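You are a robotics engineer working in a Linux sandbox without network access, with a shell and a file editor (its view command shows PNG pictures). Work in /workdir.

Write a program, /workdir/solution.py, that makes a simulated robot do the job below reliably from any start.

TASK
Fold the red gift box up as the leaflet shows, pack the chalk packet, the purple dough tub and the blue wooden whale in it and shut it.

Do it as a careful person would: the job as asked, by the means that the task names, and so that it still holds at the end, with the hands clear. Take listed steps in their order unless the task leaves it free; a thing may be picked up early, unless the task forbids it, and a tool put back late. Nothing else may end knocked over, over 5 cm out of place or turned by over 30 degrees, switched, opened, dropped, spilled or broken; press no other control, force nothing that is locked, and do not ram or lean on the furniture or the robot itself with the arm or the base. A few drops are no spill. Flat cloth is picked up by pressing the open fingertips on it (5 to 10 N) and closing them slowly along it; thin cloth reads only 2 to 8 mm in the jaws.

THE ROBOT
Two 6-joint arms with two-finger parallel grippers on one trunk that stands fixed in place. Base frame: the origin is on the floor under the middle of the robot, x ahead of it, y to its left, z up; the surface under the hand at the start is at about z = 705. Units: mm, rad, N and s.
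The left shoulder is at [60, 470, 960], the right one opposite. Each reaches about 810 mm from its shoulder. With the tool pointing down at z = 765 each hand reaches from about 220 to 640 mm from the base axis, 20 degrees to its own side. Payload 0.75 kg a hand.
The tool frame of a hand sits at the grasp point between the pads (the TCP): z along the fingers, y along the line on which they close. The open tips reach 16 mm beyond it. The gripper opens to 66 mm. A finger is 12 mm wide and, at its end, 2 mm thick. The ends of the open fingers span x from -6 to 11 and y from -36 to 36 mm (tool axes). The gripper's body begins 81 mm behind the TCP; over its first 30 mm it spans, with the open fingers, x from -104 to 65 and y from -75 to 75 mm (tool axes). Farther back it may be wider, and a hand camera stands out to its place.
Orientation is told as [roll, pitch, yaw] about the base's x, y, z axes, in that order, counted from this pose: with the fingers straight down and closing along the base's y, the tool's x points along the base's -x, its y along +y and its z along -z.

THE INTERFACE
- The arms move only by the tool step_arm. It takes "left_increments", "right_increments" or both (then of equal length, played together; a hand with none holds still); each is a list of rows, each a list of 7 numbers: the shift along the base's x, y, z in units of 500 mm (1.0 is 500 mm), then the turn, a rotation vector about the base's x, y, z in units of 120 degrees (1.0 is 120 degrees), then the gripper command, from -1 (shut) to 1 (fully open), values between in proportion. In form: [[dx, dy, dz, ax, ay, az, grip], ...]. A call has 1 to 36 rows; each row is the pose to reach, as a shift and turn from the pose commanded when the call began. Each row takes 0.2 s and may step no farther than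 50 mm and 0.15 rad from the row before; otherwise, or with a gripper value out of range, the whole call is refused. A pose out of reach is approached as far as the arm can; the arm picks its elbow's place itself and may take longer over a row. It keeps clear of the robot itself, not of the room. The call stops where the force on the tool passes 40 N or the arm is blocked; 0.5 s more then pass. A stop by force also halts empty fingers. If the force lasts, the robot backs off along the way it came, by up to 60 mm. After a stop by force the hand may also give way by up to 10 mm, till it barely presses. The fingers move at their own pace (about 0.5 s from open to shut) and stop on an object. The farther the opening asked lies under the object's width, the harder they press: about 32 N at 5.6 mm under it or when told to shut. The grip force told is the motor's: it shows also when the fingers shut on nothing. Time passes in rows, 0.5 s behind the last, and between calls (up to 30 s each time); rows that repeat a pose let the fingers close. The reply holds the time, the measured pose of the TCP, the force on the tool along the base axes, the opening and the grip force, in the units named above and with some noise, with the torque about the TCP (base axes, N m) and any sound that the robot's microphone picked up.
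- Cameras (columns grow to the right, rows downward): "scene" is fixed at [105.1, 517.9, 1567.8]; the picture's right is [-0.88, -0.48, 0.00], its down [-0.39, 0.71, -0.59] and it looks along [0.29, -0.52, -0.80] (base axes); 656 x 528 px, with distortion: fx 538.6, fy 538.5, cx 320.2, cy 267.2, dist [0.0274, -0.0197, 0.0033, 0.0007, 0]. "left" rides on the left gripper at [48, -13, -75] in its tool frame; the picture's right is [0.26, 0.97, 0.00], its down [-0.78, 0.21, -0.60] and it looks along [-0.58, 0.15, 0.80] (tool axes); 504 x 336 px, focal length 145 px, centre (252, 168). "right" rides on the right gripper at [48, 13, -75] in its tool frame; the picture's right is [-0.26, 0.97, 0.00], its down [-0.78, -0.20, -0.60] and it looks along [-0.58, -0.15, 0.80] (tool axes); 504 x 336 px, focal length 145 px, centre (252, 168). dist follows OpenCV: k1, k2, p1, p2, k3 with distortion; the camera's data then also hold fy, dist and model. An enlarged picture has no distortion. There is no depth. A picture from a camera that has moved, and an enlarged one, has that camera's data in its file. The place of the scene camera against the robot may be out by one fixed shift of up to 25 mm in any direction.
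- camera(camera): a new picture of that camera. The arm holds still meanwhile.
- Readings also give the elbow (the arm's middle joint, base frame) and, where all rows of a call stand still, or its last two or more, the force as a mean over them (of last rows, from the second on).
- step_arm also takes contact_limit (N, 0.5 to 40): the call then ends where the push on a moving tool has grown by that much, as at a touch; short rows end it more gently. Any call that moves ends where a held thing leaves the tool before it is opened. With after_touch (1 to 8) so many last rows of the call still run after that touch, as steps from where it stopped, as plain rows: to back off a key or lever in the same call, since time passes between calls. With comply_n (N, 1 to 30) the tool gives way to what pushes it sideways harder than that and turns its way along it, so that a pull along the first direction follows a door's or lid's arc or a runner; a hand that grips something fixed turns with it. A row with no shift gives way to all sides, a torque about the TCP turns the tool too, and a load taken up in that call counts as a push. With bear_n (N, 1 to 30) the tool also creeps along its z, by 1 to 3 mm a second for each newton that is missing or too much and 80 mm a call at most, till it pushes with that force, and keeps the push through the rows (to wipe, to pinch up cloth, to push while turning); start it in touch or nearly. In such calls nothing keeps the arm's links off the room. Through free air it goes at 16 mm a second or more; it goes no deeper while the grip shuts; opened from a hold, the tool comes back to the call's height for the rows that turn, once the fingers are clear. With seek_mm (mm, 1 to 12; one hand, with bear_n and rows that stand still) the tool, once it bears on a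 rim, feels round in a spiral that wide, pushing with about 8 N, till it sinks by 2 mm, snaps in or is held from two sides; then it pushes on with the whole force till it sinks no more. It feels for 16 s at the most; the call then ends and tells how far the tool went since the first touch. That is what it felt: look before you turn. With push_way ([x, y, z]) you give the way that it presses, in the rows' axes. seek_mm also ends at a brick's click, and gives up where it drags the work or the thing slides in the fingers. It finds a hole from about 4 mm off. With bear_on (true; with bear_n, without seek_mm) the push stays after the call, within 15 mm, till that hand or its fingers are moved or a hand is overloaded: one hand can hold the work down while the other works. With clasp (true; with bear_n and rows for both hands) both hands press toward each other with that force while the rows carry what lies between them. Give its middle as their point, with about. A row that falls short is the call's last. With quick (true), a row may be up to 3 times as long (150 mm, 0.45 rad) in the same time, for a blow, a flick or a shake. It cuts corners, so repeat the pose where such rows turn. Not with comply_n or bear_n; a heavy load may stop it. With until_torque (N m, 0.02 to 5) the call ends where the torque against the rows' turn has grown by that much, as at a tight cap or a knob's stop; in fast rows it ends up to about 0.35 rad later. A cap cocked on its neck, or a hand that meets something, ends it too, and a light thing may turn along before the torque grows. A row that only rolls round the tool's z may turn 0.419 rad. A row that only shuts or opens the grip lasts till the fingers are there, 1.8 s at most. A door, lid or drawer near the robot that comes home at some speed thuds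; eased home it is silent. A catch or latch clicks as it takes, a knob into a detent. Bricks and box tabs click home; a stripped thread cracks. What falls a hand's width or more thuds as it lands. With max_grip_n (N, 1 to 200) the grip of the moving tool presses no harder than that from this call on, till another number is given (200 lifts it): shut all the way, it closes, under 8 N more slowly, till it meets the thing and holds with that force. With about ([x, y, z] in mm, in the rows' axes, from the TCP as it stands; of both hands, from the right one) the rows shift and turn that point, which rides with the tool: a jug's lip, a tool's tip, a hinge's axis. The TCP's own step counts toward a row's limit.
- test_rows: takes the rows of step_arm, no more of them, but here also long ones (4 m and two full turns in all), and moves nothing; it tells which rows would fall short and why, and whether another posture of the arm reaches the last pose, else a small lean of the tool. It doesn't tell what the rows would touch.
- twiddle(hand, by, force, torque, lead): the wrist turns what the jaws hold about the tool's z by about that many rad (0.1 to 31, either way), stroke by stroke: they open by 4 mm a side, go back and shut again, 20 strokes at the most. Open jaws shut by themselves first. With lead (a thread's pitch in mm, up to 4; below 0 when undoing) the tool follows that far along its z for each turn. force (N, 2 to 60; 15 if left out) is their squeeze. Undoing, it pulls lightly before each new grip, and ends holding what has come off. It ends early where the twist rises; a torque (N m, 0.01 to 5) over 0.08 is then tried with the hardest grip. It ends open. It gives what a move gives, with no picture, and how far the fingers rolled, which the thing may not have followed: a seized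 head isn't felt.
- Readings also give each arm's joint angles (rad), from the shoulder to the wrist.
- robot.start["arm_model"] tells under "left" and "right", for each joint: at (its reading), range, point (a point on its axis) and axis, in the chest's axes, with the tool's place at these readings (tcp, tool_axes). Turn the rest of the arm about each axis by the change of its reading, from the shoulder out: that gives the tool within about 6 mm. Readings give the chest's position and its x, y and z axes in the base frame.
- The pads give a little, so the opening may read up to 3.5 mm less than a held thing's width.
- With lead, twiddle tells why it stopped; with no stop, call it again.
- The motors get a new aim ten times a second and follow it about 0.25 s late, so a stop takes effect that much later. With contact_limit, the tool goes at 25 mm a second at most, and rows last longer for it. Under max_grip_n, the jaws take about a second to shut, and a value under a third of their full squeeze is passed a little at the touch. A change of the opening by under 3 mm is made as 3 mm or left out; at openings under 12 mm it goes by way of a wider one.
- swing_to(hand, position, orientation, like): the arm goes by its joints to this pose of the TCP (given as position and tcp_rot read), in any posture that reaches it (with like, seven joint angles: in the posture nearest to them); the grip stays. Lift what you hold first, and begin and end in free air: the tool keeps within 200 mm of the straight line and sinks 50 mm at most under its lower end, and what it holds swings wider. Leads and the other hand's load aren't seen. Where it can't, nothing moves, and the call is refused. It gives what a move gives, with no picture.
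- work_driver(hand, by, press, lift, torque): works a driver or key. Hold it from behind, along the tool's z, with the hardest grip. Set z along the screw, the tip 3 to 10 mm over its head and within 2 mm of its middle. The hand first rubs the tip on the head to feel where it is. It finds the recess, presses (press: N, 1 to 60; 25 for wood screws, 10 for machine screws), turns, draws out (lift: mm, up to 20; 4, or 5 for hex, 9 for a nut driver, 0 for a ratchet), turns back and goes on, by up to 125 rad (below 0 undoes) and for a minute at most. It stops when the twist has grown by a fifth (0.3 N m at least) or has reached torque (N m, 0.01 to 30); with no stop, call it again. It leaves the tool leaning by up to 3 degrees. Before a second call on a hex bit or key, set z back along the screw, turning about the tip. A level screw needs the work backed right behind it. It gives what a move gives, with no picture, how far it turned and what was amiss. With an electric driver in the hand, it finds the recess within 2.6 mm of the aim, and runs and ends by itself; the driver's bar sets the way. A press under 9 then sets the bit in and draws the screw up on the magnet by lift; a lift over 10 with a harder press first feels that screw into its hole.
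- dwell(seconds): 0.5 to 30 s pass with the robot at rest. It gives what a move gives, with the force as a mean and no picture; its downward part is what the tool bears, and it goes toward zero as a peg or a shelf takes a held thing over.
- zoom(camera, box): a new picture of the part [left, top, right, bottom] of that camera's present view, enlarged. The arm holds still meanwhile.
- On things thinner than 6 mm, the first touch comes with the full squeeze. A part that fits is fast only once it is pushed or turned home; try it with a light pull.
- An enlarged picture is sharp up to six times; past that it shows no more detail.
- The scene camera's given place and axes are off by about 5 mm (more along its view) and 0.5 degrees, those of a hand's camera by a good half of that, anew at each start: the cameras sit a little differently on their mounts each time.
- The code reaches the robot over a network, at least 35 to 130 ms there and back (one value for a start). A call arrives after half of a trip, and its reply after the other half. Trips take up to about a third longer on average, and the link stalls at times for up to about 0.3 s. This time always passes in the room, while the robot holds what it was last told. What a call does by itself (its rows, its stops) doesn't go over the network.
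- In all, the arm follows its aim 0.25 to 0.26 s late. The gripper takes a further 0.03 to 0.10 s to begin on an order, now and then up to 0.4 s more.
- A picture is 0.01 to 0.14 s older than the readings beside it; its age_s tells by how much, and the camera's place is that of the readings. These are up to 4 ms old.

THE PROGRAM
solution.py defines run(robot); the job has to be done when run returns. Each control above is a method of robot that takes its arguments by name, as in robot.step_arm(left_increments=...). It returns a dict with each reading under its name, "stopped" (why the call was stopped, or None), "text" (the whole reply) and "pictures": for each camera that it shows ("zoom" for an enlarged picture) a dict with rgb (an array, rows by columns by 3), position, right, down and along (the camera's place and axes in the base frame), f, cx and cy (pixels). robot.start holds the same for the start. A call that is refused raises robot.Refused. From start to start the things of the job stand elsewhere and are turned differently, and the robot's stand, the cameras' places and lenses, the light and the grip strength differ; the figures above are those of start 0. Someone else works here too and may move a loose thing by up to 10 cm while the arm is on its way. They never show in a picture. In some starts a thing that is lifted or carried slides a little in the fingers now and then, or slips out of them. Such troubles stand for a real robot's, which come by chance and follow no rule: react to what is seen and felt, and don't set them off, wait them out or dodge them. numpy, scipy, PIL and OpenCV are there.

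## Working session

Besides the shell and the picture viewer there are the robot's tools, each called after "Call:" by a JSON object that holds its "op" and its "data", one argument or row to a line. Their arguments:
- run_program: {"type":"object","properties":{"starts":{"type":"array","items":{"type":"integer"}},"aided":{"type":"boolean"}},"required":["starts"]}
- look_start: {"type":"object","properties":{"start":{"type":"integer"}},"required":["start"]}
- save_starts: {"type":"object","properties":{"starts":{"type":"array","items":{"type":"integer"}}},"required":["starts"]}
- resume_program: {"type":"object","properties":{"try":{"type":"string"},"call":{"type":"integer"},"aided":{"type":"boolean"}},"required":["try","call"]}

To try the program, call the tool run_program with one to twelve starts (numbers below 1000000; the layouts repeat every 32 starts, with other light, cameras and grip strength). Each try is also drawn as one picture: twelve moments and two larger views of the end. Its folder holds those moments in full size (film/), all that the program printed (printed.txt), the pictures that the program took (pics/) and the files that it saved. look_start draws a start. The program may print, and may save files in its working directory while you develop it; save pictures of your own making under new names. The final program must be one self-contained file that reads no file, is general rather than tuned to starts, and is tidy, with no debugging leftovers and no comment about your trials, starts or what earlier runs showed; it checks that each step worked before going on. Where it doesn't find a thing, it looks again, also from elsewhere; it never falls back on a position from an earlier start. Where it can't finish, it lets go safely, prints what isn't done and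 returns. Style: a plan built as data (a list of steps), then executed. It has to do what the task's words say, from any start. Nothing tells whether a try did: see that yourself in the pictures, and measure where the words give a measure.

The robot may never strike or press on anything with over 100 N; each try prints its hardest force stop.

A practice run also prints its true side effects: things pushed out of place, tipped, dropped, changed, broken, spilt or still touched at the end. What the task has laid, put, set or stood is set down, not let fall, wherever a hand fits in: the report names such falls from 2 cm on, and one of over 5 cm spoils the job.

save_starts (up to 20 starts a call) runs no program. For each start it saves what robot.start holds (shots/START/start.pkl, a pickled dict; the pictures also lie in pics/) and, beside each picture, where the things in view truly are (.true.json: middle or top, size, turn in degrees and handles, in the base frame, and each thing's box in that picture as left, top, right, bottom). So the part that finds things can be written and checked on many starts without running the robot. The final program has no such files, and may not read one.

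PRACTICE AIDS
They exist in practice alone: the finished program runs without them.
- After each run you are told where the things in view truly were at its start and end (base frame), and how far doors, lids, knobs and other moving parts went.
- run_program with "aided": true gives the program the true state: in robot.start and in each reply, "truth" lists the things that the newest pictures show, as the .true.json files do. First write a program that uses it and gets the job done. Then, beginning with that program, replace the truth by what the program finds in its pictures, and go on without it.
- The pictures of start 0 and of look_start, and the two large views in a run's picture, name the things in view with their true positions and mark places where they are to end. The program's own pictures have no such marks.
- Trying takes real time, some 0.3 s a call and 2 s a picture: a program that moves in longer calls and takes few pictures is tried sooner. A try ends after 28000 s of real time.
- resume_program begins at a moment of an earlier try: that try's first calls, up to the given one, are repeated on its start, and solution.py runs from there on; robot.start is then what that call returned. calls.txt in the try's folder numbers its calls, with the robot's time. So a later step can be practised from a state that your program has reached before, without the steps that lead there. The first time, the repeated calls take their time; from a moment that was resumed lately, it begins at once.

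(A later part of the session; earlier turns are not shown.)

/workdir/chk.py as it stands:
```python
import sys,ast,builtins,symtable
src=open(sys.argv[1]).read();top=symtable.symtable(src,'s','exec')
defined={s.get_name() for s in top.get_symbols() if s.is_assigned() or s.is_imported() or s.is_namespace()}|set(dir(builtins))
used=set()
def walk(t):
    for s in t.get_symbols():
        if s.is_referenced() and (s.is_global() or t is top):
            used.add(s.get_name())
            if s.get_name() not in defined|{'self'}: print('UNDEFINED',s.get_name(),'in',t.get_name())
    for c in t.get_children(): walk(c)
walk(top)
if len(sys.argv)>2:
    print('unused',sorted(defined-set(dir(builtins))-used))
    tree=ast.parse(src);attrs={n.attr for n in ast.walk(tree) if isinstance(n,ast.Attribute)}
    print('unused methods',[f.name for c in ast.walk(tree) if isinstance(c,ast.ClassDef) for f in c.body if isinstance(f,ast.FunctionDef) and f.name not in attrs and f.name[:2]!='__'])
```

View /workdir/v.png

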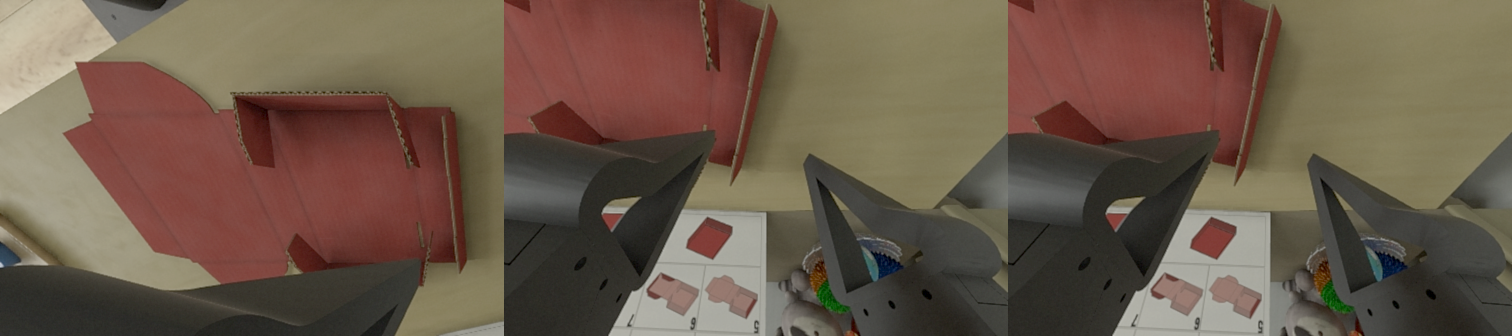

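```bash
cd /workdir; ls; wc -l src/*.py dev.py; cat mk.sh; cat full.py
```

```text
__pycache__
arg
brief.sh
chk.py
crop.py
d62.py
dev.py
e1.py
e10.py
e11.py
e2.py
e3.py
e4.py
e5.py
e6.py
e7.py
e8.py
e9.py
ed.py
ev.py
ev2.py
f.png
fing.py
fit0.py
fit1.py
fix.py
full.py
kin.py
last.sh
lay.py
lg.sh
lib.py
lib0.py
lib1.py
lk.py
mk.sh
mont.py
off.py
old_b_arm.py
old_cal.py
old_i_skills.py
pics
r.py
rcal.pkl
reroom.py
rm.png
rm.py
rt.sh
runs
shots
show.sh
sim.py
solution.py
src
src_v1
src_v2
start0
t.py
t1.py
t2.py
t3.py
t4.py
t5.py
tab.py
tr.sh
util.py
v
v.png
x_ct.py
x_ear.py
x_lift.py
x_peak.py
x_roll.py
x_rtrace.py
x_stroke.py
x_top.py
x_trace.py
   112 src/a_base.py
   311 src/b_arm.py
   135 src/c_box.py
   249 src/d_see.py
   105 src/e_room.py
    81 src/f_fold.py
    63 src/g_eyes.py
   125 src/h_place.py
   382 src/i_skills.py
   147 src/j_pack.py
    79 src/k_shut.py
   305 src/l_job.py
    25 src/m_plan.py
    16 src/y_run.py
   125 dev.py
  2260 total
#!/bin/bash
cd /workdir; cat src/[a-x]_*.py dev.py "$@" > solution.py; python3 -m py_compile solution.py
python3 chk.py solution.py
def run(robot):
    begin(robot);j=Job(robot)
    try: j.look_round()
    except Failed as e: log('FAILED',e);return
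    work(j)
    j.let_go();j.park(j.left)
```

```bash
cd /workdir; cat src/a_base.py src/b_arm.py src/c_box.py
```

```text
import math
import re
from functools import partial
from itertools import cycle, product, takewhile

import numpy as np
import cv2
from scipy.ndimage import binary_opening, distance_transform_edt, grey_erosion, map_coordinates, maximum_filter1d
from scipy.optimize import least_squares
from scipy.spatial.transform import Rotation

X, Y, Z = np.eye(3)
DOWN = np.diag([-1.0, 1.0, -1.0])   # tool axes with the fingers straight down
TIP = 16.0                          # fingertips beyond the TCP
OPEN = 66.0                         # widest jaw
TABLE = 705.0                       # height of the table top


class Failed(Exception):
    """A step could not be done."""


# ---------------------------------------------------------------- geometry

def unit(v):
    v = np.asarray(v, float)
    return v / np.linalg.norm(v)


def rot(axis, angle):
    x, y, z = axis
    k = np.array([[0, -z, y], [z, 0, -x], [-y, x, 0]])
    return np.eye(3) + math.sin(angle) * k + (1 - math.cos(angle)) * k @ k


def turn(axis, degrees):
    return rot(axis, math.radians(degrees))


def exp_rot(v):
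    angle = np.linalg.norm(v)
    return np.eye(3) if angle < 1e-12 else rot(np.asarray(v) / angle, angle)


def log_rot(r):
    return Rotation.from_matrix(r).as_rotvec()


def sind(a):
    return np.sin(np.radians(a))


def cosd(a):
    return np.cos(np.radians(a))


def heading(v):
    return math.degrees(math.atan2(v[1], v[0]))


def toward(degrees):
    return np.array([cosd(degrees), sind(degrees), 0.0])


def wrap(degrees):
    return (degrees + 180) % 360 - 180


def tool(yaw, lean_to=0.0, lean=0.0):
    """Tool axes: turned by yaw, with the wrist leaning toward the heading lean_to."""
    return turn((-sind(lean_to), cosd(lean_to), 0), lean) @ turn(Z, yaw) @ DOWN


def leaned(pose, pivot, change):
    """The pose turned about a point."""
    return (pivot + change @ (pose[0] - pivot), change @ pose[1], *pose[2:])


def shifted(pose, by):
    return (pose[0] + by, *pose[1:])


def raised(pose, by):
    return shifted(pose, by * Z)


def jaws(pose, gap):
    return (*pose[:2], gap)


def fingertips(pose):
    return pose[0] + TIP * pose[1][:, 2]


def between_rows(rows, count):
    """The rows with evenly spaced ones between them."""
    return np.vstack([np.linspace(a, b, count, endpoint=False) for a, b in zip(rows, rows[1:])] + [rows[-1:]])


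def project(cam, points):
    d = np.asarray(points, float) - cam['position']
    depth = np.maximum(d @ cam['along'], 1.0)
    x, y = d @ cam['right'] / depth, d @ cam['down'] / depth
    if 'dist' in cam:
        k1, k2, p1, p2, k3 = cam['dist']
        r2 = np.minimum(x * x + y * y, 2)
        g = 1 + k1 * r2 + k2 * r2 ** 2 + k3 * r2 ** 3
        x, y = (x * g + 2 * p1 * x * y + p2 * (r2 + 2 * x * x),
                y * g + p1 * (r2 + 2 * y * y) + 2 * p2 * x * y)
    return np.stack([cam['cx'] + cam['f'] * x, cam['cy'] + cam.get('fy', cam['f']) * y], -1)


# ---------------------------------------------------------------- the arms

class Arm:
    """Kinematics and friction of one arm. Its angles are: swivel, shoulder, elbow, roll, pitch, roll."""

    # Lag of each joint behind its aim (rad): constant, per load, per side, per side and load.
    FRICTION = np.array([[0, 0, 4, 0], [0, 0, 8, 5], [0, 0, 6, 5], [0, 0, 3, 0], [0, 0, 4, 0], [0, 0, 5, 0]]) / 1000
    FRICTION_SPREAD = np.array([2, 12, 3, 4]) / 1000
    STIFFNESS = np.array([350, 350, 400, 140, 140, 100])     # N m per rad

    def __init__(self, start, name):
        model = start['arm_model'][name]
        shoulder, elbow, wrist = (np.array(model['point'][j]) for j in (1, 3, 5))
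        self.shoulder = shoulder + np.round(start['chest position'], -1)
        self.upper, self.fore = np.linalg.norm(elbow - shoulder), np.linalg.norm(wrist - elbow)
        self.hand = np.linalg.norm(model['tcp'] - wrist)
        self.crank = model['at'][3] - math.acos(unit(elbow - shoulder) @ unit(wrist - elbow))
        self.sense = np.sign(model['axis'][0][2])
        self.limits = np.delete(model['range'], 2, 0) + np.array([0, 1, -1, 0, 0, 0])[:, None] * self.crank
        self.offsets = np.zeros(6)      # true joint angles less the read ones
        self.mount = np.zeros(6)        # shift and turn of the hand camera on its mount
        self.side = np.zeros(6)         # the way each joint last slid, -1 to 1
        self.friction = self.FRICTION.copy()
        self.lags = []
        self.extra = np.zeros((2, 6))   # lag beyond that, as seen hereabouts, for either way of sliding

    def chain(self, q):
        """TCP, tool axes, and a point and the axis of every joint."""
        r, p, points, axes = np.eye(3), self.shoulder, [], []
        for axis, angle, length in zip((Z, Y, Y, Z, Y, Z), q, (0, self.upper, self.fore, 0, self.hand, 0)):
            points.append(p)
            axes.append(r @ axis)
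            r = r @ rot(axis, angle)
            p = p + length * r[:, 2]
        return p, r, np.array(points), np.array(axes)

    def forward(self, q):
        return self.chain(q)[:2]

    def inverse(self, p, r, near=None):
        d = p - self.hand * r[:, 2] - self.shoulder
        bend = math.acos(np.clip((d @ d - self.upper ** 2 - self.fore ** 2) / (2 * self.upper * self.fore), -1, 1))
        tilt = math.atan2(math.hypot(d[0], d[1]), d[2]) - math.atan2(self.fore * math.sin(bend),
                                                                     self.upper + self.fore * math.cos(bend))
        swivel = math.atan2(d[1], d[0])
        m = (rot(Z, swivel) @ rot(Y, tilt + bend)).T @ r
        q = np.array([swivel, tilt, bend, math.atan2(m[1, 2], m[0, 2]), math.acos(np.clip(m[2, 2], -1, 1)),
                      math.atan2(m[2, 1], -m[2, 0])])
        if near is not None:
            q += 2 * np.pi * np.round((near - q) / (2 * np.pi))
        return q

    def margins(self, p, r):
        """How far (rad) paths, which run along the last axis, keep from the joint limits and from singular postures."""
        d = p - self.hand * r[..., 2] - self.shoulder
        out = np.hypot(d[..., 0], d[..., 1])
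        stretch = (np.sum(d * d, -1) - self.upper ** 2 - self.fore ** 2) / (2 * self.upper * self.fore)
        bend = np.arccos(np.clip(stretch, -1, 1))
        tilt = np.arctan2(out, d[..., 2]) - np.arctan2(self.fore * np.sin(bend), self.upper + self.fore * np.cos(bend))
        swivel = np.arctan2(d[..., 1], d[..., 0])
        angles = np.stack([swivel, tilt + bend], -1)
        m = Rotation.from_euler('ZY', angles.reshape(-1, 2)).inv().as_matrix().reshape(r.shape) @ r
        q = np.stack([swivel, tilt, bend, np.unwrap(np.arctan2(m[..., 1, 2], m[..., 0, 2])),
                      np.arccos(np.clip(m[..., 2, 2], -1, 1)), np.unwrap(np.arctan2(m[..., 2, 1], -m[..., 2, 0]))], -1)
        q -= self.offsets
        return np.min([(q - self.limits[:, 0]).min(-1), (self.limits[:, 1] - q).min(-1), 2 * (q[..., 4] - 0.1),
                       q[..., 2] - 0.2 - np.maximum(stretch - 1, 0), (out - 130) / 300], 0).min(-1)

    def margin(self, poses):
        return float(self.margins(np.array([pose[0] for pose in poses]), np.array([pose[1] for pose in poses])))

    def pulled_in(self, pose):
        """The pose, moved level toward the shoulder if the arm would have to stretch for it."""
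        d = pose[0] - self.hand * pose[1][:, 2] - self.shoulder
        excess = math.hypot(d[0], d[1]) - math.sqrt(max(0, (self.upper + self.fore - 12) ** 2 - d[2] ** 2))
        return shifted(pose, -max(0, excess) * toward(heading(d)))

    def robot_angles(self, q):
        s = self.sense
        return [float(v) for v in (s * q[0], q[1] - self.crank, 0, q[2] + self.crank, s * q[3], q[4], s * q[5])]

    def friction_terms(self, q, side):
        p, r, points, axes = self.chain(q)
        masses = [((points[1] + points[2]) / 2, 1), ((points[2] + points[4]) / 2, 3),
                  (p - 120 * r[:, 2] - 10 * r[:, 0], 5)]
        load = 0.0012 * sum(np.sum(axes * np.cross(c - points, -Z), 1) * (np.arange(6) <= last) for c, last in masses)
        return np.stack([np.ones(6), load, side, side * np.abs(load)], 1)

    def lag(self, q, side):
        return (np.sum(self.friction_terms(q, side) * self.friction, 1)
                + self.extra[0] * (1 - side) / 2 + self.extra[1] * (1 + side) / 2)

    def give(self, q, force):
        """How far the joints give when the fingertips exert this force."""
        p, r, points, axes = self.chain(q)
        return np.cross(axes, p + TIP * r[:, 2] - points) @ force / 1000 / self.STIFFNESS

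    def learn(self, q, side, lag, slid):
        """Refit the friction to the lags seen after free moves, the latest counting most."""
        self.lags = self.lags[-59:] + [(self.friction_terms(q, side), lag, slid)]
        terms, lags, used = (np.array(v) for v in zip(*self.lags))
        weights = used * 0.93 ** np.arange(len(lags))[::-1, None] / 0.003 ** 2
        for j in range(6):
            f, w = terms[:, j], weights[:, j]
            self.friction[j] = self.FRICTION[j] + np.linalg.solve(
                f.T @ (f * w[:, None]) + np.diag(self.FRICTION_SPREAD ** -2),
                f.T @ (w * (lags[:, j] - f @ self.FRICTION[j])))

    def camera(self, picture, offsets=None, mount=None, angles=None):
        """The picture with its camera where it truly was, or where it is at other joint angles."""
        offsets = self.offsets if offsets is None else offsets
        mount = self.mount if mount is None else mount
        p, r = self.forward(picture['angles'])
        true_p, true_r = self.forward((picture['angles'] if angles is None else angles) + offsets)
        m = true_r @ exp_rot(mount[3:]) @ r.T
        return dict(picture, position=true_p + true_r @ (r.T @ (picture['position'] - p) + mount[:3]),
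                    **{k: m @ picture[k] for k in ('right', 'down', 'along')})


class Hand:
    """Moves one hand through poses (TCP, tool axes, jaw gap) given as they truly are."""

    def __init__(self, session, name):
        self.session, self.name = session, name
        self.arm = Arm(session.last, name)
        self.aim = self.read()          # the pose that the robot has been told
        self.exact = False              # whether that is known rather than reckoned
        self.most_push = 27.0           # the hardest that it is asked to press (N)
        self.goal = (*self.read(), self.gap)
        self.lens = dict(session.last['pictures'][name], angles=self.angles())

    def reading(self, key):
        return self.session.last[f'{self.name}_{key}']

    @property
    def gap(self):
        return self.reading('finger_gap')

    @property
    def squeeze(self):
        return self.reading('gripper_force')

    def read(self):
        return np.array(self.reading('position')), Rotation.from_euler('xyz', self.reading('tcp_rot')).as_matrix() @ DOWN

    def angles(self):
        near = np.delete(self.reading('joint angles'), 2) * [self.arm.sense, 1, 1, self.arm.sense, 1, self.arm.sense]
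        return self.arm.inverse(*self.read(), near)

    def pose(self):
        return self.arm.forward(self.angles() + self.arm.offsets)

    def picture(self, of=None):
        """A picture from this hand, enlarged round some points if they are given."""
        self.session.call('dwell', seconds=0.5)
        if of is None:
            shot = self.session.call('camera', camera=self.name)['pictures'][self.name]
        else:
            size = np.array(self.lens['rgb'].shape[1::-1])
            pixels = np.clip(project(self.arm.camera(self.lens, angles=self.angles()), of), 0, size)
            half = size * np.clip((np.ptp(pixels, axis=0) / size).max(), 1 / 6, 0.98) / 2
            middle = np.clip((pixels.min(0) + pixels.max(0)) / 2, half, size - half)
            frame = np.r_[middle - half, middle + half].round().astype(int).tolist()
            shot = self.session.call('zoom', camera=self.name, box=frame)['pictures']['zoom']
        return dict(shot, angles=self.angles(), gap=self.gap, red=redness(shot['rgb']),
                    hidden=behind_fingers(shot, self.read(), self.gap))

    def view(self, of=None):
        return self.arm.camera(self.picture(of))

    def swing(self, pose):
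        """Go by the joints through free air. This also makes the aim known exactly."""
        q = self.arm.inverse(*pose[:2]) - self.arm.offsets
        before = self.angles()
        self.aim, self.exact, self.arm.extra = self.arm.forward(q), True, np.zeros((2, 6))
        stopped = self.session.call('swing_to', hand=self.name, position=self.aim[0].tolist(), like=self.arm.robot_angles(q),
                                    orientation=Rotation.from_matrix(self.aim[1] @ DOWN).as_euler('xyz').tolist())['stopped']
        if stopped:
            self.halt(before, self.goal[2], stopped)
            raise Failed('the arm met something on its way')
        self.arm.side = np.clip(self.arm.side + (self.angles() - before) / 0.001, -1, 1)
        self.goal = (*self.pose(), self.goal[2])

    def path(self, waypoints, step=30.0, swivel=0.09):
        """Poses along straight lines through the waypoints; None keeps that part of the pose."""
        (p, r, g), poses = self.goal, []
        for waypoint in waypoints:
            p2, r2, g2 = (old if new is None else new for old, new in zip((p, r, g), (*waypoint, None, None)))
            v = log_rot(r2 @ r.T)
            n = max(1, math.ceil(np.linalg.norm(p2 - p) / step), math.ceil(np.linalg.norm(v) / swivel))
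            poses += [(p + (p2 - p) * t, exp_rot(v * t) @ r, g + (g2 - g) * t) for t in np.arange(1, n + 1) / n]
            p, r, g = np.asarray(p2, float), r2, g2
        return poses

    def rows(self, poses, pushes, trimming=False):
        """For each pose, joint aims that lead it by the joints' lag and give, in steps that the robot takes."""
        arm, rows = self.arm, []
        q, side, told = self.angles() + arm.offsets, arm.side, arm.inverse(*self.aim, self.angles())
        if not trimming and np.linalg.norm(self.pose()[0] - self.goal[0]) < 2.5:
            q = arm.inverse(*self.goal[:2], q)      # so small a miss isn't worth reversing a joint
        for index, (pose, push) in enumerate(zip(poses, pushes)):
            new = arm.inverse(*pose[:2], q)
            side = np.clip(side + (new - q) / 0.001, -1, 1)
            aim = new - arm.offsets + arm.lag(new, side) + arm.give(new, -push * Z)
            (p, r), (p2, r2) = arm.forward(told), arm.forward(aim)
            n = math.ceil(max(1, np.linalg.norm(p2 - p) / 45, np.linalg.norm(log_rot(r2 @ r.T)) / 0.135,
                              np.abs(aim - told).max() / 0.2))
            rows += [dict(index=index, goal=pose, angles=told + (aim - told) * k / n, side=side) for k in range(1, n + 1)]
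            q, told = new, aim
        return rows

    def increment(self, row):
        (p0, r0), (p, r) = self.aim, self.arm.forward(row['angles'])
        return [*((p - p0) / 500).tolist(), *(log_rot(r @ r0.T) / math.radians(120)).tolist(),
                float(np.clip(2 * row['goal'][2] / OPEN - 1, -1, 1))]

    def arrive(self, row):
        self.aim, self.goal, self.arm.side = self.arm.forward(row['angles']), row['goal'], row['side']

    def halt(self, before, gap, why):
        """Take note of where a stop has left the hand."""
        self.arm.side = np.clip(self.arm.side + (self.angles() - before) / 0.001, -1, 1)
        self.goal, self.exact = (*self.pose(), gap), False
        self.aim = self.arm.forward(self.angles() + self.arm.lag(self.angles(), self.arm.side) * ('measured one' not in why))

    def reckon(self, push=0.0):
        """Reckon the aim afresh from where the hand rests, pressing down with push (N)."""
        q, arm = self.angles(), self.arm
        self.goal, self.exact = (*self.pose(), self.goal[2]), False
        self.aim = arm.forward(q + arm.lag(q, arm.side) + arm.give(q, -push * Z))

    def play(self, poses, push=0.0, free=False, carrying=False, **options):
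        """Run through the poses, pressing down with push (N). Returns why the robot stopped early, or None."""
        pushes = np.broadcast_to(push, len(poses))
        rows = self.rows(poses, pushes, free)
        while rows:
            increments = list(takewhile(lambda v: np.linalg.norm(v[3:6]) < 1, map(self.increment, rows[:36])))
            last, before = rows[len(increments) - 1], self.angles()
            stopped = self.session.call('step_arm', **{f'{self.name}_increments': increments}, **options)['stopped']
            if stopped:
                at = re.search(r'row (\d+)', stopped)
                last = rows[min(int(at[1]), len(increments)) - 1] if at else last
                self.halt(before, last['goal'][2], stopped)
                if carrying or 'left the tool' not in stopped:
                    return stopped
                rest = last['index'] + 1        # card that slides out of the jaws is no reason to stop
                return self.play(poses[rest:], pushes[rest:], **options)
            self.arrive(last)
            rows = rows[len(increments):]
            self.exact &= 'bear_n' not in options
            if free:
                q, side = self.angles(), last['side']
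                if self.exact:
                    self.arm.learn(q, side, last['angles'] - q, (q - before) * side > 0.006)
                self.arm.extra += (last['angles'] - q - self.arm.lag(q, side)) * [side < -0.9, side > 0.9]
        return None

    def move(self, *waypoints, step=30.0, swivel=0.09, **options):
        return self.play(self.path(waypoints, step, swivel), **options)

    def fly(self, *waypoints, within=None):
        """Move through free air, easing in; with a tolerance, trim what error is left."""
        poses = [self.goal] + self.path(waypoints)
        (p, r, _), (p2, r2, g) = poses[-2:]
        v = log_rot(r2 @ r.T)
        stopped = self.play(poses[1:-1] + [(p + (p2 - p) * t, exp_rot(v * t) @ r, g) for t in (0.6, 0.85, 1)], free=True)
        for _ in range(4):
            if stopped or within is None or np.linalg.norm(self.pose()[0] - p2) < within:
                break
            stopped = self.play([self.goal] * 2, free=True)
        return stopped

    def touch(self, depth, force=5):
        """Sink slowly by up to depth. True if the hand met something."""
        return self.move((self.goal[0] - depth * Z,), step=0.7, contact_limit=force) is not None


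def play_together(tracks, **options):
    """Run both hands through their poses, which lie close together, in step. Returns why they stopped early, or None."""
    session = next(iter(tracks)).session
    rows = {hand: hand.rows(poses, np.zeros(len(poses))) for hand, poses in tracks.items()}
    count = max(map(len, rows.values()))
    for first in range(0, count, 36):
        part = {hand: (own + own[-1:] * count)[first:min(count, first + 36)] for hand, own in rows.items()}
        before = {hand: hand.angles() for hand in tracks}
        stopped = session.call('step_arm', **{f'{hand.name}_increments': [hand.increment(row) for row in own]
                                              for hand, own in part.items()}, **options)['stopped']
        for hand, own in part.items():
            hand.halt(before[hand], own[-1]['goal'][2], stopped) if stopped else hand.arrive(own[-1])
        if stopped:
            return stopped
    return None


class Session:
    """The robot with its latest readings."""

    def __init__(self, robot):
        self.robot, self.last, self.clicks = robot, robot.start, 0

    def call(self, name, **arguments):
        try:
            reply = getattr(self.robot, name)(**arguments)
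        except self.robot.Refused as why:
            raise Failed(f'the robot refused a move ({why})') from why
        if 'left_position' in reply:
            self.last = reply
        self.clicks += sum(line.count('click') for line in reply['text'].splitlines() if line.startswith('heard'))
        return reply


# ---------------------------------------------------------------- the box

CARD = 3.0      # thickness


def box_panels():
    """name: (parent, a point of its crease, direction away from the crease, outline), on the flat blank.

    The origin is the middle of the floor and y points toward the lid."""
    def both(half):
        return half + [(-x, y) for x, y in half[::-1]]

    panels = {
        'floor': (None, (0, 0), (1, 0), both([(91.5, -76.6), (91.5, 76.6)])),
        'front wall': ('floor', (0, -76.6), (0, -1), both([(93.5, -127.7), (93.5, -76.6)])),
        'wall top': ('front wall', (0, -127.7), (0, -1), both([(89, -134.5), (89, -127.7)])),
        'inner wall': ('wall top', (0, -134.5), (0, -1),
                       both([(33, -185), (35, -188), (65, -188), (67, -185), (86, -185), (89, -134.5)])),
        'back wall': ('floor', (0, 76.6), (0, 1), both([(93.5, 76.6), (93.5, 127.6)])),
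        'lid': ('back wall', (0, 127.6), (0, 1), both([(87.2, 127.6), (87.2, 270.7)])),
        'lid flap': ('lid', (0, 270.7), (0, 1), both([(82, 270.7), (70.5, 314)])),
    }
    for side, s in (('right', 1), ('left', -1)):
        def placed(outline, t=1):
            return [(s * x, t * y) for x, y in outline][::s * t]

        panels[f'{side} side'] = ('floor', (91.5 * s, 0), (s, 0),
                                  placed([(91.5, -73.2), (143, -73.2), (143, 73.2), (91.5, 73.2)]))
        for end, t in (('front', -1), ('back', 1)):
            panels[f'{side} {end} ear'] = (f'{side} side', (118 * s, 73.2 * t), (0, t),
                                           placed([(95, 73.2), (141, 73.2), (141, 113.5), (131, 133), (95, 133)], t))
        panels[f'{side} lid wing'] = ('lid', (87.2 * s, 212), (s, 0),
                                      placed([(87.2, 135), (100, 142), (112, 153), (130, 182), (130, 248), (87.2, 264)]))
    return {name: (parent, np.array([*at, CARD / 2]), np.array([*out, 0.0]), np.array(outline, float))
            for name, (parent, at, out, outline) in panels.items()}


PANELS = box_panels()
HULLS = {name: cv2.convexHull(panel[3].astype('f4'))[:, 0].astype(float) for name, panel in PANELS.items()}


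def offspring(name):
    """A panel and all that hang on it."""
    return [name] + [n for child, panel in PANELS.items() if panel[0] == name for n in offspring(child)]


class Box:
    """Where the box stands and how far each crease is bent (degrees)."""

    def __init__(self, origin, axes, bends=None):
        self.origin, self.axes = np.array(origin, float), axes
        self.bends = dict.fromkeys(PANELS, 0.0) | (bends or {})

    def frames(self):
        """For each panel, the turn and shift that take it from the flat blank to the room."""
        frames = {None: (self.axes, self.origin)}
        for name, (parent, at, out, _) in PANELS.items():
            r, t = frames[parent]
            bend = turn((out[1], -out[0], 0), self.bends[name])
            frames[name] = (r @ bend, t + r @ (at - bend @ at))
        return frames

    @property
    def yaw(self):
        return heading(self.axes[:, 0])

    def placed(self, x, y, yaw):
        return Box((x, y, TABLE), turn(Z, yaw), self.bends)

    def bent(self, bends):
        return Box(self.origin, self.axes, self.bends | bends)

    def corners(self, names=PANELS):
        """The corners of each of these panels."""
        frames = self.frames()
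        return [np.c_[HULLS[name], np.full(len(HULLS[name]), CARD / 2)] @ frames[name][0].T + frames[name][1]
                for name in names]

    @property
    def top(self):
        return np.vstack(self.corners())[:, 2].max()

    def distance(self, points, but=()):
        """How far the points are from the nearest card, but for some panels."""
        nearest, frames = np.inf, self.frames()
        for name in PANELS.keys() - but:
            (r, t), hull = frames[name], HULLS[name]
            flat = (points - t) @ r
            beside = np.linalg.norm(flat[..., :2] - np.clip(flat[..., :2], hull.min(0), hull.max(0)), axis=-1)
            nearest = np.minimum(nearest, np.hypot(beside, flat[..., 2] - CARD / 2))
        return nearest

    def at(self, x, y, z=0.0):
        return self.origin + self.axes @ (x, y, z)

    def local(self, points):
        return (points - self.origin) @ self.axes

    def holds(self, point):
        return (np.abs(self.local(point)[:2]) < (90, 75)).all()

    def section(self, name, flip=1, along=0.0):
        """The plane across a crease whose parent panel lies flat."""
        _, at, out, _ = PANELS[name]
        return Section(self.at(*at[:2]) + along * self.axes @ np.cross(Z, out), self.axes @ out, self.axes[:, 2], flip)


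class Section:
    """A plane across a crease: e points outward from the crease, h up from the table.

    The jaws close in this plane; roll lifts the outer finger above the inner one."""

    def __init__(self, origin, out, up, flip):
        self.origin, self.out, self.up, self.flip = origin, out, up, flip

    def point(self, e, h):
        return self.origin + e * self.out + h * self.up

    def pose(self, e, h, roll, gap, finger=-1):
        """The pose with the tip of the inner finger (-1), the outer one (1) or their middle (0) at (e, h)."""
        across = self.out * cosd(roll) + self.up * sind(roll)
        z = self.out * sind(roll) - self.up * cosd(roll)
        y = across * self.flip
        return self.point(e, h) - finger * across * gap / 2 - TIP * z, np.stack([np.cross(y, z), y, z], 1), gap

    def local(self, p):
        return np.array([(p - self.origin) @ self.out, (p - self.origin) @ self.up])

    def inner_tip(self, hand):
        """Where the inner finger of a hand has got to: e, h and the roll."""
        p, r = hand.pose()
        across = self.flip * r[:, 1]
        return *self.local(fingertips((p, r)) - across * hand.gap / 2), math.degrees(math.asin(across @ self.up))
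```

```bash
cd /workdir; cat src/d_see.py src/e_room.py
```

```text
# ---------------------------------------------------------------- seeing the fingers and the box

def profiles(image, centres, normals, reach):
    """The image sampled every quarter pixel along a short line through each centre."""
    steps = np.arange(-reach, reach + 0.01, 0.25)
    q = centres[:, None] + normals[:, None] * steps[:, None] - 0.5
    return steps, map_coordinates(image, [q[..., 1], q[..., 0]], order=1, cval=np.nan)


def step_place(values, first, width):
    """Where, in samples from first, a profile makes its step within the given width."""
    part = np.take_along_axis(values, np.clip(first[:, None] + np.arange(width + 1), 0, values.shape[1] - 1), 1)
    share = (part[:, -1:] - part) / (part[:, -1:] - part[:, :1] + 1e-6)
    return np.clip(share, -0.2, 1.2).sum(1) - 0.5


def image_normals(cam, points, tangents, outward):
    p = project(cam, points)
    t = project(cam, points + tangents) - p
    n = np.c_[t[:, 1], -t[:, 0]] / (np.linalg.norm(t, axis=1)[:, None] + 1e-9)
    return p, n * np.sign(np.sum(n * (project(cam, points + outward) - p), 1))[:, None]


# Outline edges of an open finger (tool axes, y from its pad): from, to, outward, points.
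FINGER_EDGES = [((-4.1, 0.7, 8), (-19.9, 4.9, -37), (-1, 0, 0), 14),
                ((8.7, 3.8, 13), (14.4, 14.9, -14), (0, 1, 0), 14),
                ((0, 0, 15.9), (5, 0, 15.9), (0, 0, 1), 5)]
FINGER_HULL = np.array([(-7, -2, 18), (11, -2, 18), (11, 6, 18), (18, 45, -30), (29, 70, -62), (-40, 60, -70), (-40, 5, -80)])


def find_mount(arm, pictures):
    """How the hand camera sits on its mount, from where it sees its own open fingers in all these pictures."""
    spread = np.r_[2.5, 2.5, 2.5, np.radians([0.25] * 3)]
    grey = np.mean([picture['rgb'].max(2) for picture in pictures], 0) + 10
    tcp, r = arm.forward(pictures[0]['angles'])
    edges = [(np.linspace(a, b, n) + Y * pictures[0]['gap'] / 2, np.tile(unit(np.subtract(b, a)), (n, 1)),
              np.tile(out, (n, 1))) for a, b, out, n in FINGER_EDGES]
    points, tangents, outward = (np.vstack([v * (1, s, 1) for v in part for s in (1, -1)]) @ r.T for part in zip(*edges))
    points, x = points + tcp, np.zeros(6)

    def camera(x):
        return arm.camera(pictures[0], np.zeros(6), x * spread)

    for reach in (12, 8, 6, 4, 3, 3):
        p, n = image_normals(camera(x), points, tangents, outward)
        steps, v = profiles(grey, p, n, reach + 1)
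        rise = np.nan_to_num(np.log(v[:, 8:] / v[:, :-8]))
        k = rise.argmax(1)
        found = p + n * np.clip(np.nan_to_num(steps[k] + (step_place(v, k - 3, 14) - 3) / 4), -reach, reach)[:, None]
        n = n * (rise.max(1) > 0.15)[:, None]
        x = least_squares(lambda x: np.r_[np.sum((project(camera(x), points) - found) * n, 1), 0.4 * x], x,
                          loss='cauchy', f_scale=max(0.4, reach / 6), max_nfev=8).x
    return x * spread


def outline_samples():
    """For each panel: points along its outline, their tangents and outward normals, and whether the card is cut there."""
    samples = {}
    for name, (_, _, _, outline) in PANELS.items():
        rows = []
        for a, b in zip(outline, np.roll(outline, -1, 0)):
            length, t = np.linalg.norm(b - a), unit(b - a)
            if length > 20:
                rows += [[*(a + s * t), 0, *t, 0, t[1], -t[0], 0] for s in np.linspace(3, length - 3, int(length / 4))]
        points, tangents, normals = np.array(rows).reshape(-1, 3, 3).transpose(1, 0, 2)
        creases = [(at, out) for other, (parent, at, out, _) in PANELS.items() if name in (other, parent) and parent]
        cut = np.min([np.abs((points - at) @ out) for at, out in creases], 0) > 1
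        samples[name] = points, tangents, normals, cut
    return samples


SAMPLES = outline_samples()


def first_card(frames, eye, points):
    """How far along each ray from the eye the card is first met (1 is at the point), or infinity."""
    nearest = np.full(len(points), np.inf)
    for name, hull in HULLS.items():
        r, t = frames[name]
        start, ray = (eye - t) @ r, (points - eye) @ r
        far = (CARD / 2 - start[2]) / (ray[:, 2] + 1e-9)
        offset = (start[:2] + far[:, None] * ray[:, :2])[:, None] - hull
        edge = np.roll(hull, -1, 0) - hull
        inside = (edge[:, 0] * offset[..., 1] - edge[:, 1] * offset[..., 0] >= 0).all(1)
        nearest = np.where(inside & (far > 0), np.minimum(nearest, far), nearest)
    return nearest


def visible_edges(box, cam, names=PANELS):
    """Edges of the box that show: its outline against the surroundings, and brown cut edges in front of red card.

    Gives their places, panels, pixels and outward normals there, and which of them are such brown bands."""
    frames, eye, parts = box.frames(), cam['position'], []
    for name in names:
        (flat, tangents, normals, cut), (r, t) = SAMPLES[name], frames[name]
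        view = (eye - t) @ r - flat
        facing = np.sum(view * normals, 1) / np.linalg.norm(view, axis=1)
        upper = ((facing > 0) != (view[:, 2] > CARD / 2))[:, None]
        parts.append(((flat + CARD * upper * Z) @ r.T + t, (flat + CARD / 2 * Z) @ r.T + t, tangents @ r.T,
                      (normals + (2 * upper - 1) * Z) @ r.T, cut * facing, np.full(len(flat), name)))
    points, middles, tangents, outward, showing, panel = (np.concatenate(v) for v in zip(*parts))
    aside = np.cross(points - eye, tangents)
    aside *= (np.sign(np.sum(aside * outward, 1)) / (np.linalg.norm(aside, axis=1) + 1e-9))[:, None]
    depth = (points - eye) @ cam['along']
    pixel = aside * (depth / cam['f'])[:, None]
    near, far = (first_card(frames, eye, points + k * pixel) for k in (1, 4))
    band = (showing > 0.5) & np.isfinite(near + far) & (first_card(frames, eye, middles) > 0.985)
    points = points + (middles - points) * np.select([band, showing > 0], [1, 2])[:, None]      # red ends where a cut edge begins
    p, n = image_normals(cam, points, tangents, aside)
    keep = (depth > 25) & (p > 4).all(1) & (p < np.array(cam['rgb'].shape[1::-1]) - 4).all(1)
    keep &= band | np.isinf(near) & np.isinf(far)
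    keep[keep] = ~cam['hidden'][p[keep, 1].astype(int), p[keep, 0].astype(int)]
    return points[keep], panel[keep], p[keep], n[keep], band[keep]


def redness(rgb):
    r, g, b = (rgb[..., c].astype('f4') for c in range(3))
    return (r - np.maximum(g, b)) / (r + g + 12)


def behind_fingers(cam, pose, gap):
    """The parts of a hand's picture that its fingers hide."""
    hidden = np.zeros(cam['rgb'].shape[:2], 'u1')
    for side in (1, -1):
        pixels = project(cam, pose[0] + (FINGER_HULL + Y * gap / 2) * (1, side, 1) @ pose[1].T)
        cv2.fillConvexPoly(hidden, cv2.convexHull(pixels.astype('i4')), 1)
    return hidden > 0


def card_edges(cam, p, n, band, reach):
    """Along each normal, how far off the red card ends, or a band crosses it; else nan.

    The step in brightness is the sharper one. Against shadow there is only the step in colour."""
    steps, green = profiles(cam['rgb'][..., 1].astype('f4') + 6, p, n, min(40, math.ceil(reach.max())) + 5)
    red = profiles(cam['red'], p, n, steps[-1])[1]
    inner = np.fmax(red[:, :-40], red[:, 12:-28])
    ends = (inner > 0.22) * (np.fmax(red[:, 30:-10], red[:, 38:-2]) < 0.5 * inner)
    rise, fade = np.log(green[:, 24:-16] / green[:, 16:-24]) * ends, 1.5 * (red[:, 14:-26] - red[:, 26:-14]) * ends
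    flank = np.fmin(red[:, 5:-35], red[:, 35:-5])
    dip = 2.5 * (flank - (red[:, 16:-24] + red[:, 20:-20] + red[:, 24:-16]) / 3) * (flank > 0.18)
    off, places = steps[20:-20] / reach[:, None], np.full(len(p), np.nan)
    for cue, wanted, values in ((fade, ~band, red), (rise, ~band, green), (dip, band, None)):
        strength = np.nan_to_num(cue) * (np.abs(off) <= 1)
        k = (strength * (1 - 0.4 * off ** 2)).argmax(1)
        place = steps[k + 20] if values is None else steps[k + 14] + step_place(values, k + 14, 12) / 4
        places = np.where(wanted & (strength[np.arange(len(k)), k] > 0.2), place, places)
    return places


def fit_box(box, cam, pose_spread, bend_spread):
    """The box that best matches the picture, given how far its pose (mm, degrees) and bends may be off.

    Also gives the covariance of all these, and the share of the edges that was found."""
    loose, spread = list(bend_spread), np.r_[pose_spread, list(bend_spread.values())]
    x, doubt = np.zeros(len(spread)), np.eye(len(spread))

    def state():
        v = x * spread
        return Box(box.origin + v[:3], exp_rot(np.radians(v[3:6])) @ box.axes,
                   box.bends | {name: box.bends[name] + d for name, d in zip(loose, v[6:])})

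    for slack in (1, 1, 0.7, 0.5, 0.3, 0.15, 0.08, 0.04, 0.02, 0.02):
        now = state()
        frames, (points, panel, p, n, band) = now.frames(), visible_edges(now, cam)
        if len(p) < 20:
            return box, doubt, 0.0
        pull = np.stack([np.sum((project(cam, points + 0.1 * axis) - p) * n, 1) * 10 for axis in (X, Y, Z)], 1)
        columns = [pull, np.radians(np.cross(points - now.origin, pull))]
        for name in loose:
            (r, t), (_, at, out, _) = frames[name], PANELS[name]
            columns.append(np.radians(np.cross(points - r @ at - t, pull) @ r @ np.cross(out, Z))
                           * np.isin(panel, offspring(name)))
        slope = np.column_stack(columns) * spread
        reach = 2 + 2.5 * np.sqrt(np.sum((slope @ doubt) * slope, 1) + slack ** 2 * np.sum(slope ** 2, 1))
        off = card_edges(cam, p, n, band, reach)
        seen, change = np.isfinite(off), np.zeros(len(x))
        slope, off, scale = slope[seen], off[seen], np.clip(reach[seen], 0, 40) / 4 + band[seen] / 2
        for _ in range(4):
            weight = 0.25 / (scale ** 2 + (off - slope @ change) ** 2)
            doubt = np.linalg.inv(slope.T @ (slope * weight[:, None]) + np.eye(len(x)))
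            change = doubt @ (slope.T @ (off * weight) - x)
        x += change
    near = np.maximum(2, 3 * np.linalg.norm(pull, axis=1))
    return state(), doubt * np.outer(spread, spread), np.mean(np.isfinite(card_edges(cam, p, n, band, near)))


def scan_bend(views, name, guess, spread):
    """The bend of one crease at which most edges of the card beyond it are found, in pictures with the box fitted to each."""
    def support(bend):
        total = -((bend - guess) / spread) ** 2
        for box, cam in views:
            _, _, p, n, band = visible_edges(box.bent({name: bend}), cam, offspring(name))
            off = card_edges(cam, p, n, band, np.full(len(p), 4.0)) if len(p) else np.zeros(0)
            total += np.nansum(np.exp(-off ** 2 / 8)) - 0.3 * len(p)
        return total

    return max(np.arange(max(-20, guess - 3 * spread), min(135, guess + 3 * spread), 3), key=support)


def level_grid(centre, span, step):
    """Points on the level of centre, with rows along x and columns along y."""
    steps = np.arange(-round(span / step), round(span / step) + 1) * step
    return centre + steps[:, None, None] * X + steps[None, :, None] * Y


def top_view(cam, image, centre, span, step):
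    """The picture laid out on a level grid; 0 where it shows nothing."""
    points = level_grid(centre, span, step)
    pixels = np.where(((points - cam['position']) @ cam['along'] > 20)[..., None], project(cam, points) - 0.5, -9)
    return cv2.remap(image.astype('f4'), pixels.astype('f4'), None, cv2.INTER_LINEAR)


def locate(cam, score, solids, centre, reach, yaws, step, rim=0.0, allowed=None):
    """Where, within reach of centre, a thing made of convex solids covers the most score, with little of it in a rim round it.

    Gives its place, its yaw and the mean score under it."""
    eye, best = cam['position'], (-np.inf,)

    def shadows(yaw):
        points = [solid @ turn(Z, yaw).T + centre for solid in solids]
        return [(eye + (p - eye) * ((eye[2] - centre[2]) / (eye[2] - p[:, 2:])) - centre)[:, 1::-1] / step for p in points]

    outlines = [shadows(yaw) for yaw in yaws]
    half, rim = math.ceil(max(np.abs(np.vstack(o)).max() for o in outlines) + rim / step), round(rim / step)
    view, places = top_view(cam, score, centre, (half + round(reach / step)) * step, step), level_grid(centre, reach, step)
    barred = np.zeros(places.shape[:2], bool) if allowed is None else ~allowed(places)
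    for yaw, polygons in zip(yaws, outlines):
        mask = np.zeros((2 * half + 1,) * 2, 'u1')
        for polygon in polygons:
            cv2.fillConvexPoly(mask, cv2.convexHull(((polygon + half) * 16).round().astype('i4')), 1, shift=4)
        sums = cv2.matchTemplate(view, mask.astype('f4'), cv2.TM_CCORR)
        if rim:
            ring = cv2.dilate(mask, cv2.getStructuringElement(cv2.MORPH_ELLIPSE, (2 * rim + 1,) * 2)) - mask
            sums -= cv2.matchTemplate(np.maximum(view, 0), ring.astype('f4'), cv2.TM_CCORR)
        sums[barred] = -mask.size
        at = np.unravel_index(sums.argmax(), sums.shape)
        best = max(best, (sums[at], at, yaw, sums[at] / mask.sum()))
    return places[best[1]], *best[2:]


def locate_box(box, cam, reach, yaws):
    """The box moved to where the picture is red, and how much of it is red there. What the fingers hide doesn't count."""
    score = np.where(cam['red'] > 0.2, 1.0, -1.0 * ~cam['hidden'])
    solids = [corners - TABLE * Z for corners in box.placed(0, 0, 0).corners()]
    place, yaw, _ = locate(cam, score, solids, box.origin, reach, yaws, 4)
    place, yaw, cover = locate(cam, score, solids, place, 20, yaw + np.arange(-4, 5), 2)
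    return box.placed(*place[:2], yaw), cover


# ---------------------------------------------------------------- seeing the presents and the room

def colours(rgb):
    """Which pixels show what colour, judged against the table top so that the light and the camera don't matter."""
    level = 100 * np.log(cv2.GaussianBlur(rgb.astype('f4'), (0, 0), 0.7) + 3)
    tint = np.stack([level[..., 0] - level[..., 1], level[..., 2] - level[..., 1], level.max(-1)], -1)
    usual = np.array([12, -46, 480])
    table = np.median(np.vstack([tint[(np.abs(tint - usual) < (20, 25, 100)).all(-1)], usual]), 0)
    r, b, light = np.moveaxis(tint - table, -1, 0)
    return dict(lit=light > -75, wood=(np.abs(r) < 18) & (np.abs(b) < 24) & (light > -120), red=redness(rgb) > 0.2,
                purple=(r > 12) & (b > 68), blue=(r < -35) & (b > 55), green=(r < -35) & (b < 40),
                white=(np.abs(r + 8) < 18) & (np.abs(b - 42) < 28) & ((b + light / 2 > 32) | (b > 20) & (light > -25)))


def prism(outline, low, high):
    return np.array([(x, y, z) for x, y in outline for z in (low, high)], float)


def block(x, y, low, high):
    return prism([(a, b) for a in x for b in y], low, high)


class Present:
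    """A thing to be packed. It is gripped across its y, at a point on its x."""

    def __init__(self, name, solids, paint, symmetry, grip_at, width):
        self.name, self.solids, self.paint, self.symmetry = name, solids, paint, symmetry
        self.grip_at, self.width = grip_at, width

    def find(self, cam, centre, reach, allowed=None):
        """Its place and yaw, or None if it doesn't show within reach of centre."""
        masks = colours(cam['rgb'])
        score = np.select([masks[name] for name in (*self.paint, 'wood', 'red')], [*self.paint.values(), -0.7, -0.2], 0)
        place, yaw, apart = locate(cam, score, self.solids, centre, reach, np.arange(0, self.symmetry, 10), 3, 9, allowed)
        yaws = yaw + np.arange(-8, 9) * 1.5 if self.symmetry > 10 else [0]
        place, yaw, cover = locate(cam, score, self.solids, place, 8, yaws, 0.7, rim=3)
        return (place, yaw) if min(apart, cover) > 0.25 else None

    def corners(self, place, yaw):
        return np.vstack(self.solids) @ turn(Z, yaw).T + place

    def distance(self, points, place, yaw):
        """About how far the points are from it."""
        own, corners = (points - place) @ turn(Z, yaw), np.vstack(self.solids)
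        return np.linalg.norm(own - np.clip(own, corners.min(0) * (1, 1, 0), corners.max(0)), axis=-1)


CHALK = Present('chalk packet', [block((-42.5, 42.5), (-25, 25), 0, 20)], dict(white=1, green=1, blue=0.2), 180, 0, 50)
TUB = Present('purple dough tub', [prism([24.5 * toward(a)[:2] for a in range(0, 360, 15)], 25, 30)],
              dict(purple=1, white=0), 10, 0, 49)
WHALE = Present('blue wooden whale',
                [prism([(-35, -14), (-30, -19), (16, -18), (30, 2), (14, 0), (-4, 18), (-30, 18), (-35, 12)], 0, 20),
                 prism([(20, 2), (30, 2), (35, 12), (20, 16)], 0, 20)], dict(blue=1), 360, -17, 37)
TRAY = np.array([80.0, 135.0, 14.0])    # half its width and length, and its height
TRAY_FLOOR = 5.0


def find_tray(cam, near):
    """The tray's middle and yaw, from the light line of its rim."""
    grey = np.log(cam['rgb'].sum(2) + 30.0)
    ridge = np.clip(grey - cv2.GaussianBlur(grey, (0, 0), cam['f'] / 80), -0.2, 0.2) * colours(cam['rgb'])['wood']
    (x, y, z), w = TRAY, 3
    rim = [block((s * x, s * (x - w)), (-y, y), z, z) for s in (1, -1)] + [block((-x, x), (s * y, s * (y - w)), z, z) for s in (1, -1)]
    return locate(cam, ridge, rim, np.r_[near[:2], TABLE], 110, np.arange(0, 180, 2), 2)[:2]


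class Room:
    """How far each place is from what stands round the work, and where the table can be relied on."""

    CENTRE, SPAN, CELL = np.array([500, 200, TABLE]), 700, 7
    LEFT = 740      # the table can be relied on up to this y
    SLOPE = 2.2     # what stands on the table is taken to rise away from the robot as steeply as the leaflet

    def __init__(self, cams, blank, tray):
        cells = level_grid(self.CENTRE, self.SPAN, self.CELL)
        self.corner, self.tray = cells[0, 0], tray
        self.tray_corners = block((-TRAY[0], TRAY[0]), (-TRAY[1], TRAY[1]), 0, 0) @ turn(Z, tray[1]).T + tray[0]
        self.front = min(self.tray_corners[:, 0].min() - 10, blank.corners(['floor'])[0][:, 0].min())
        free, seen = blank.distance(cells) < 10, np.zeros(cells.shape[:2], bool)
        for cam in cams:
            masks = colours(cam['rgb'])
            steep = np.linalg.norm((cells - cam['position'])[..., :2], axis=-1) < 1.5 * (cam['position'][2] - TABLE)
            free |= steep & (top_view(cam, masks['wood'], self.CENTRE, self.SPAN, self.CELL) > 0.9)
            seen |= steep & (top_view(cam, masks['lit'], self.CENTRE, self.SPAN, self.CELL) > 0.9)
        standing = seen & ~free & ~self.in_tray(cells, 15) & (cells[..., 0] > self.front + 60)
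        height = 40.0 * binary_opening(standing, np.ones((3, 3)))
        for i in range(1, len(cells)):
            before = maximum_filter1d(height[i - 1], 3 if i % 3 == 0 else 1)
            height[i] = np.maximum(height[i], (before + self.SLOPE * self.CELL) * (before > 0))
        levels = np.arange(0, 330, self.CELL)
        free = levels >= np.maximum(np.minimum(height, 270), 36 * self.in_tray(cells))[..., None]
        free &= (levels >= 145) | (cells[..., :1] > np.where(levels < 35, 90, 185))     # the robot's own platform
        self.clear = distance_transform_edt(free, self.CELL) - distance_transform_edt(~free, self.CELL)

    def in_tray(self, points, margin=0.0):
        return (np.abs((points - self.tray[0]) @ turn(Z, self.tray[1]))[..., :2] < TRAY[:2] + margin).all(-1)

    def is_open(self, points):
        """Whether nothing but the tray or the box stood at these places."""
        return self.clearance(points * (1, 1, 0) + (TABLE + 30 + 35 * self.in_tray(points, 30))[..., None] * Z) > 18

    def clearance(self, points):
        index = np.moveaxis((points - self.corner) / self.CELL, -1, 0)
        return map_coordinates(self.clear, index, order=1, mode='nearest') - self.CELL / 2
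```

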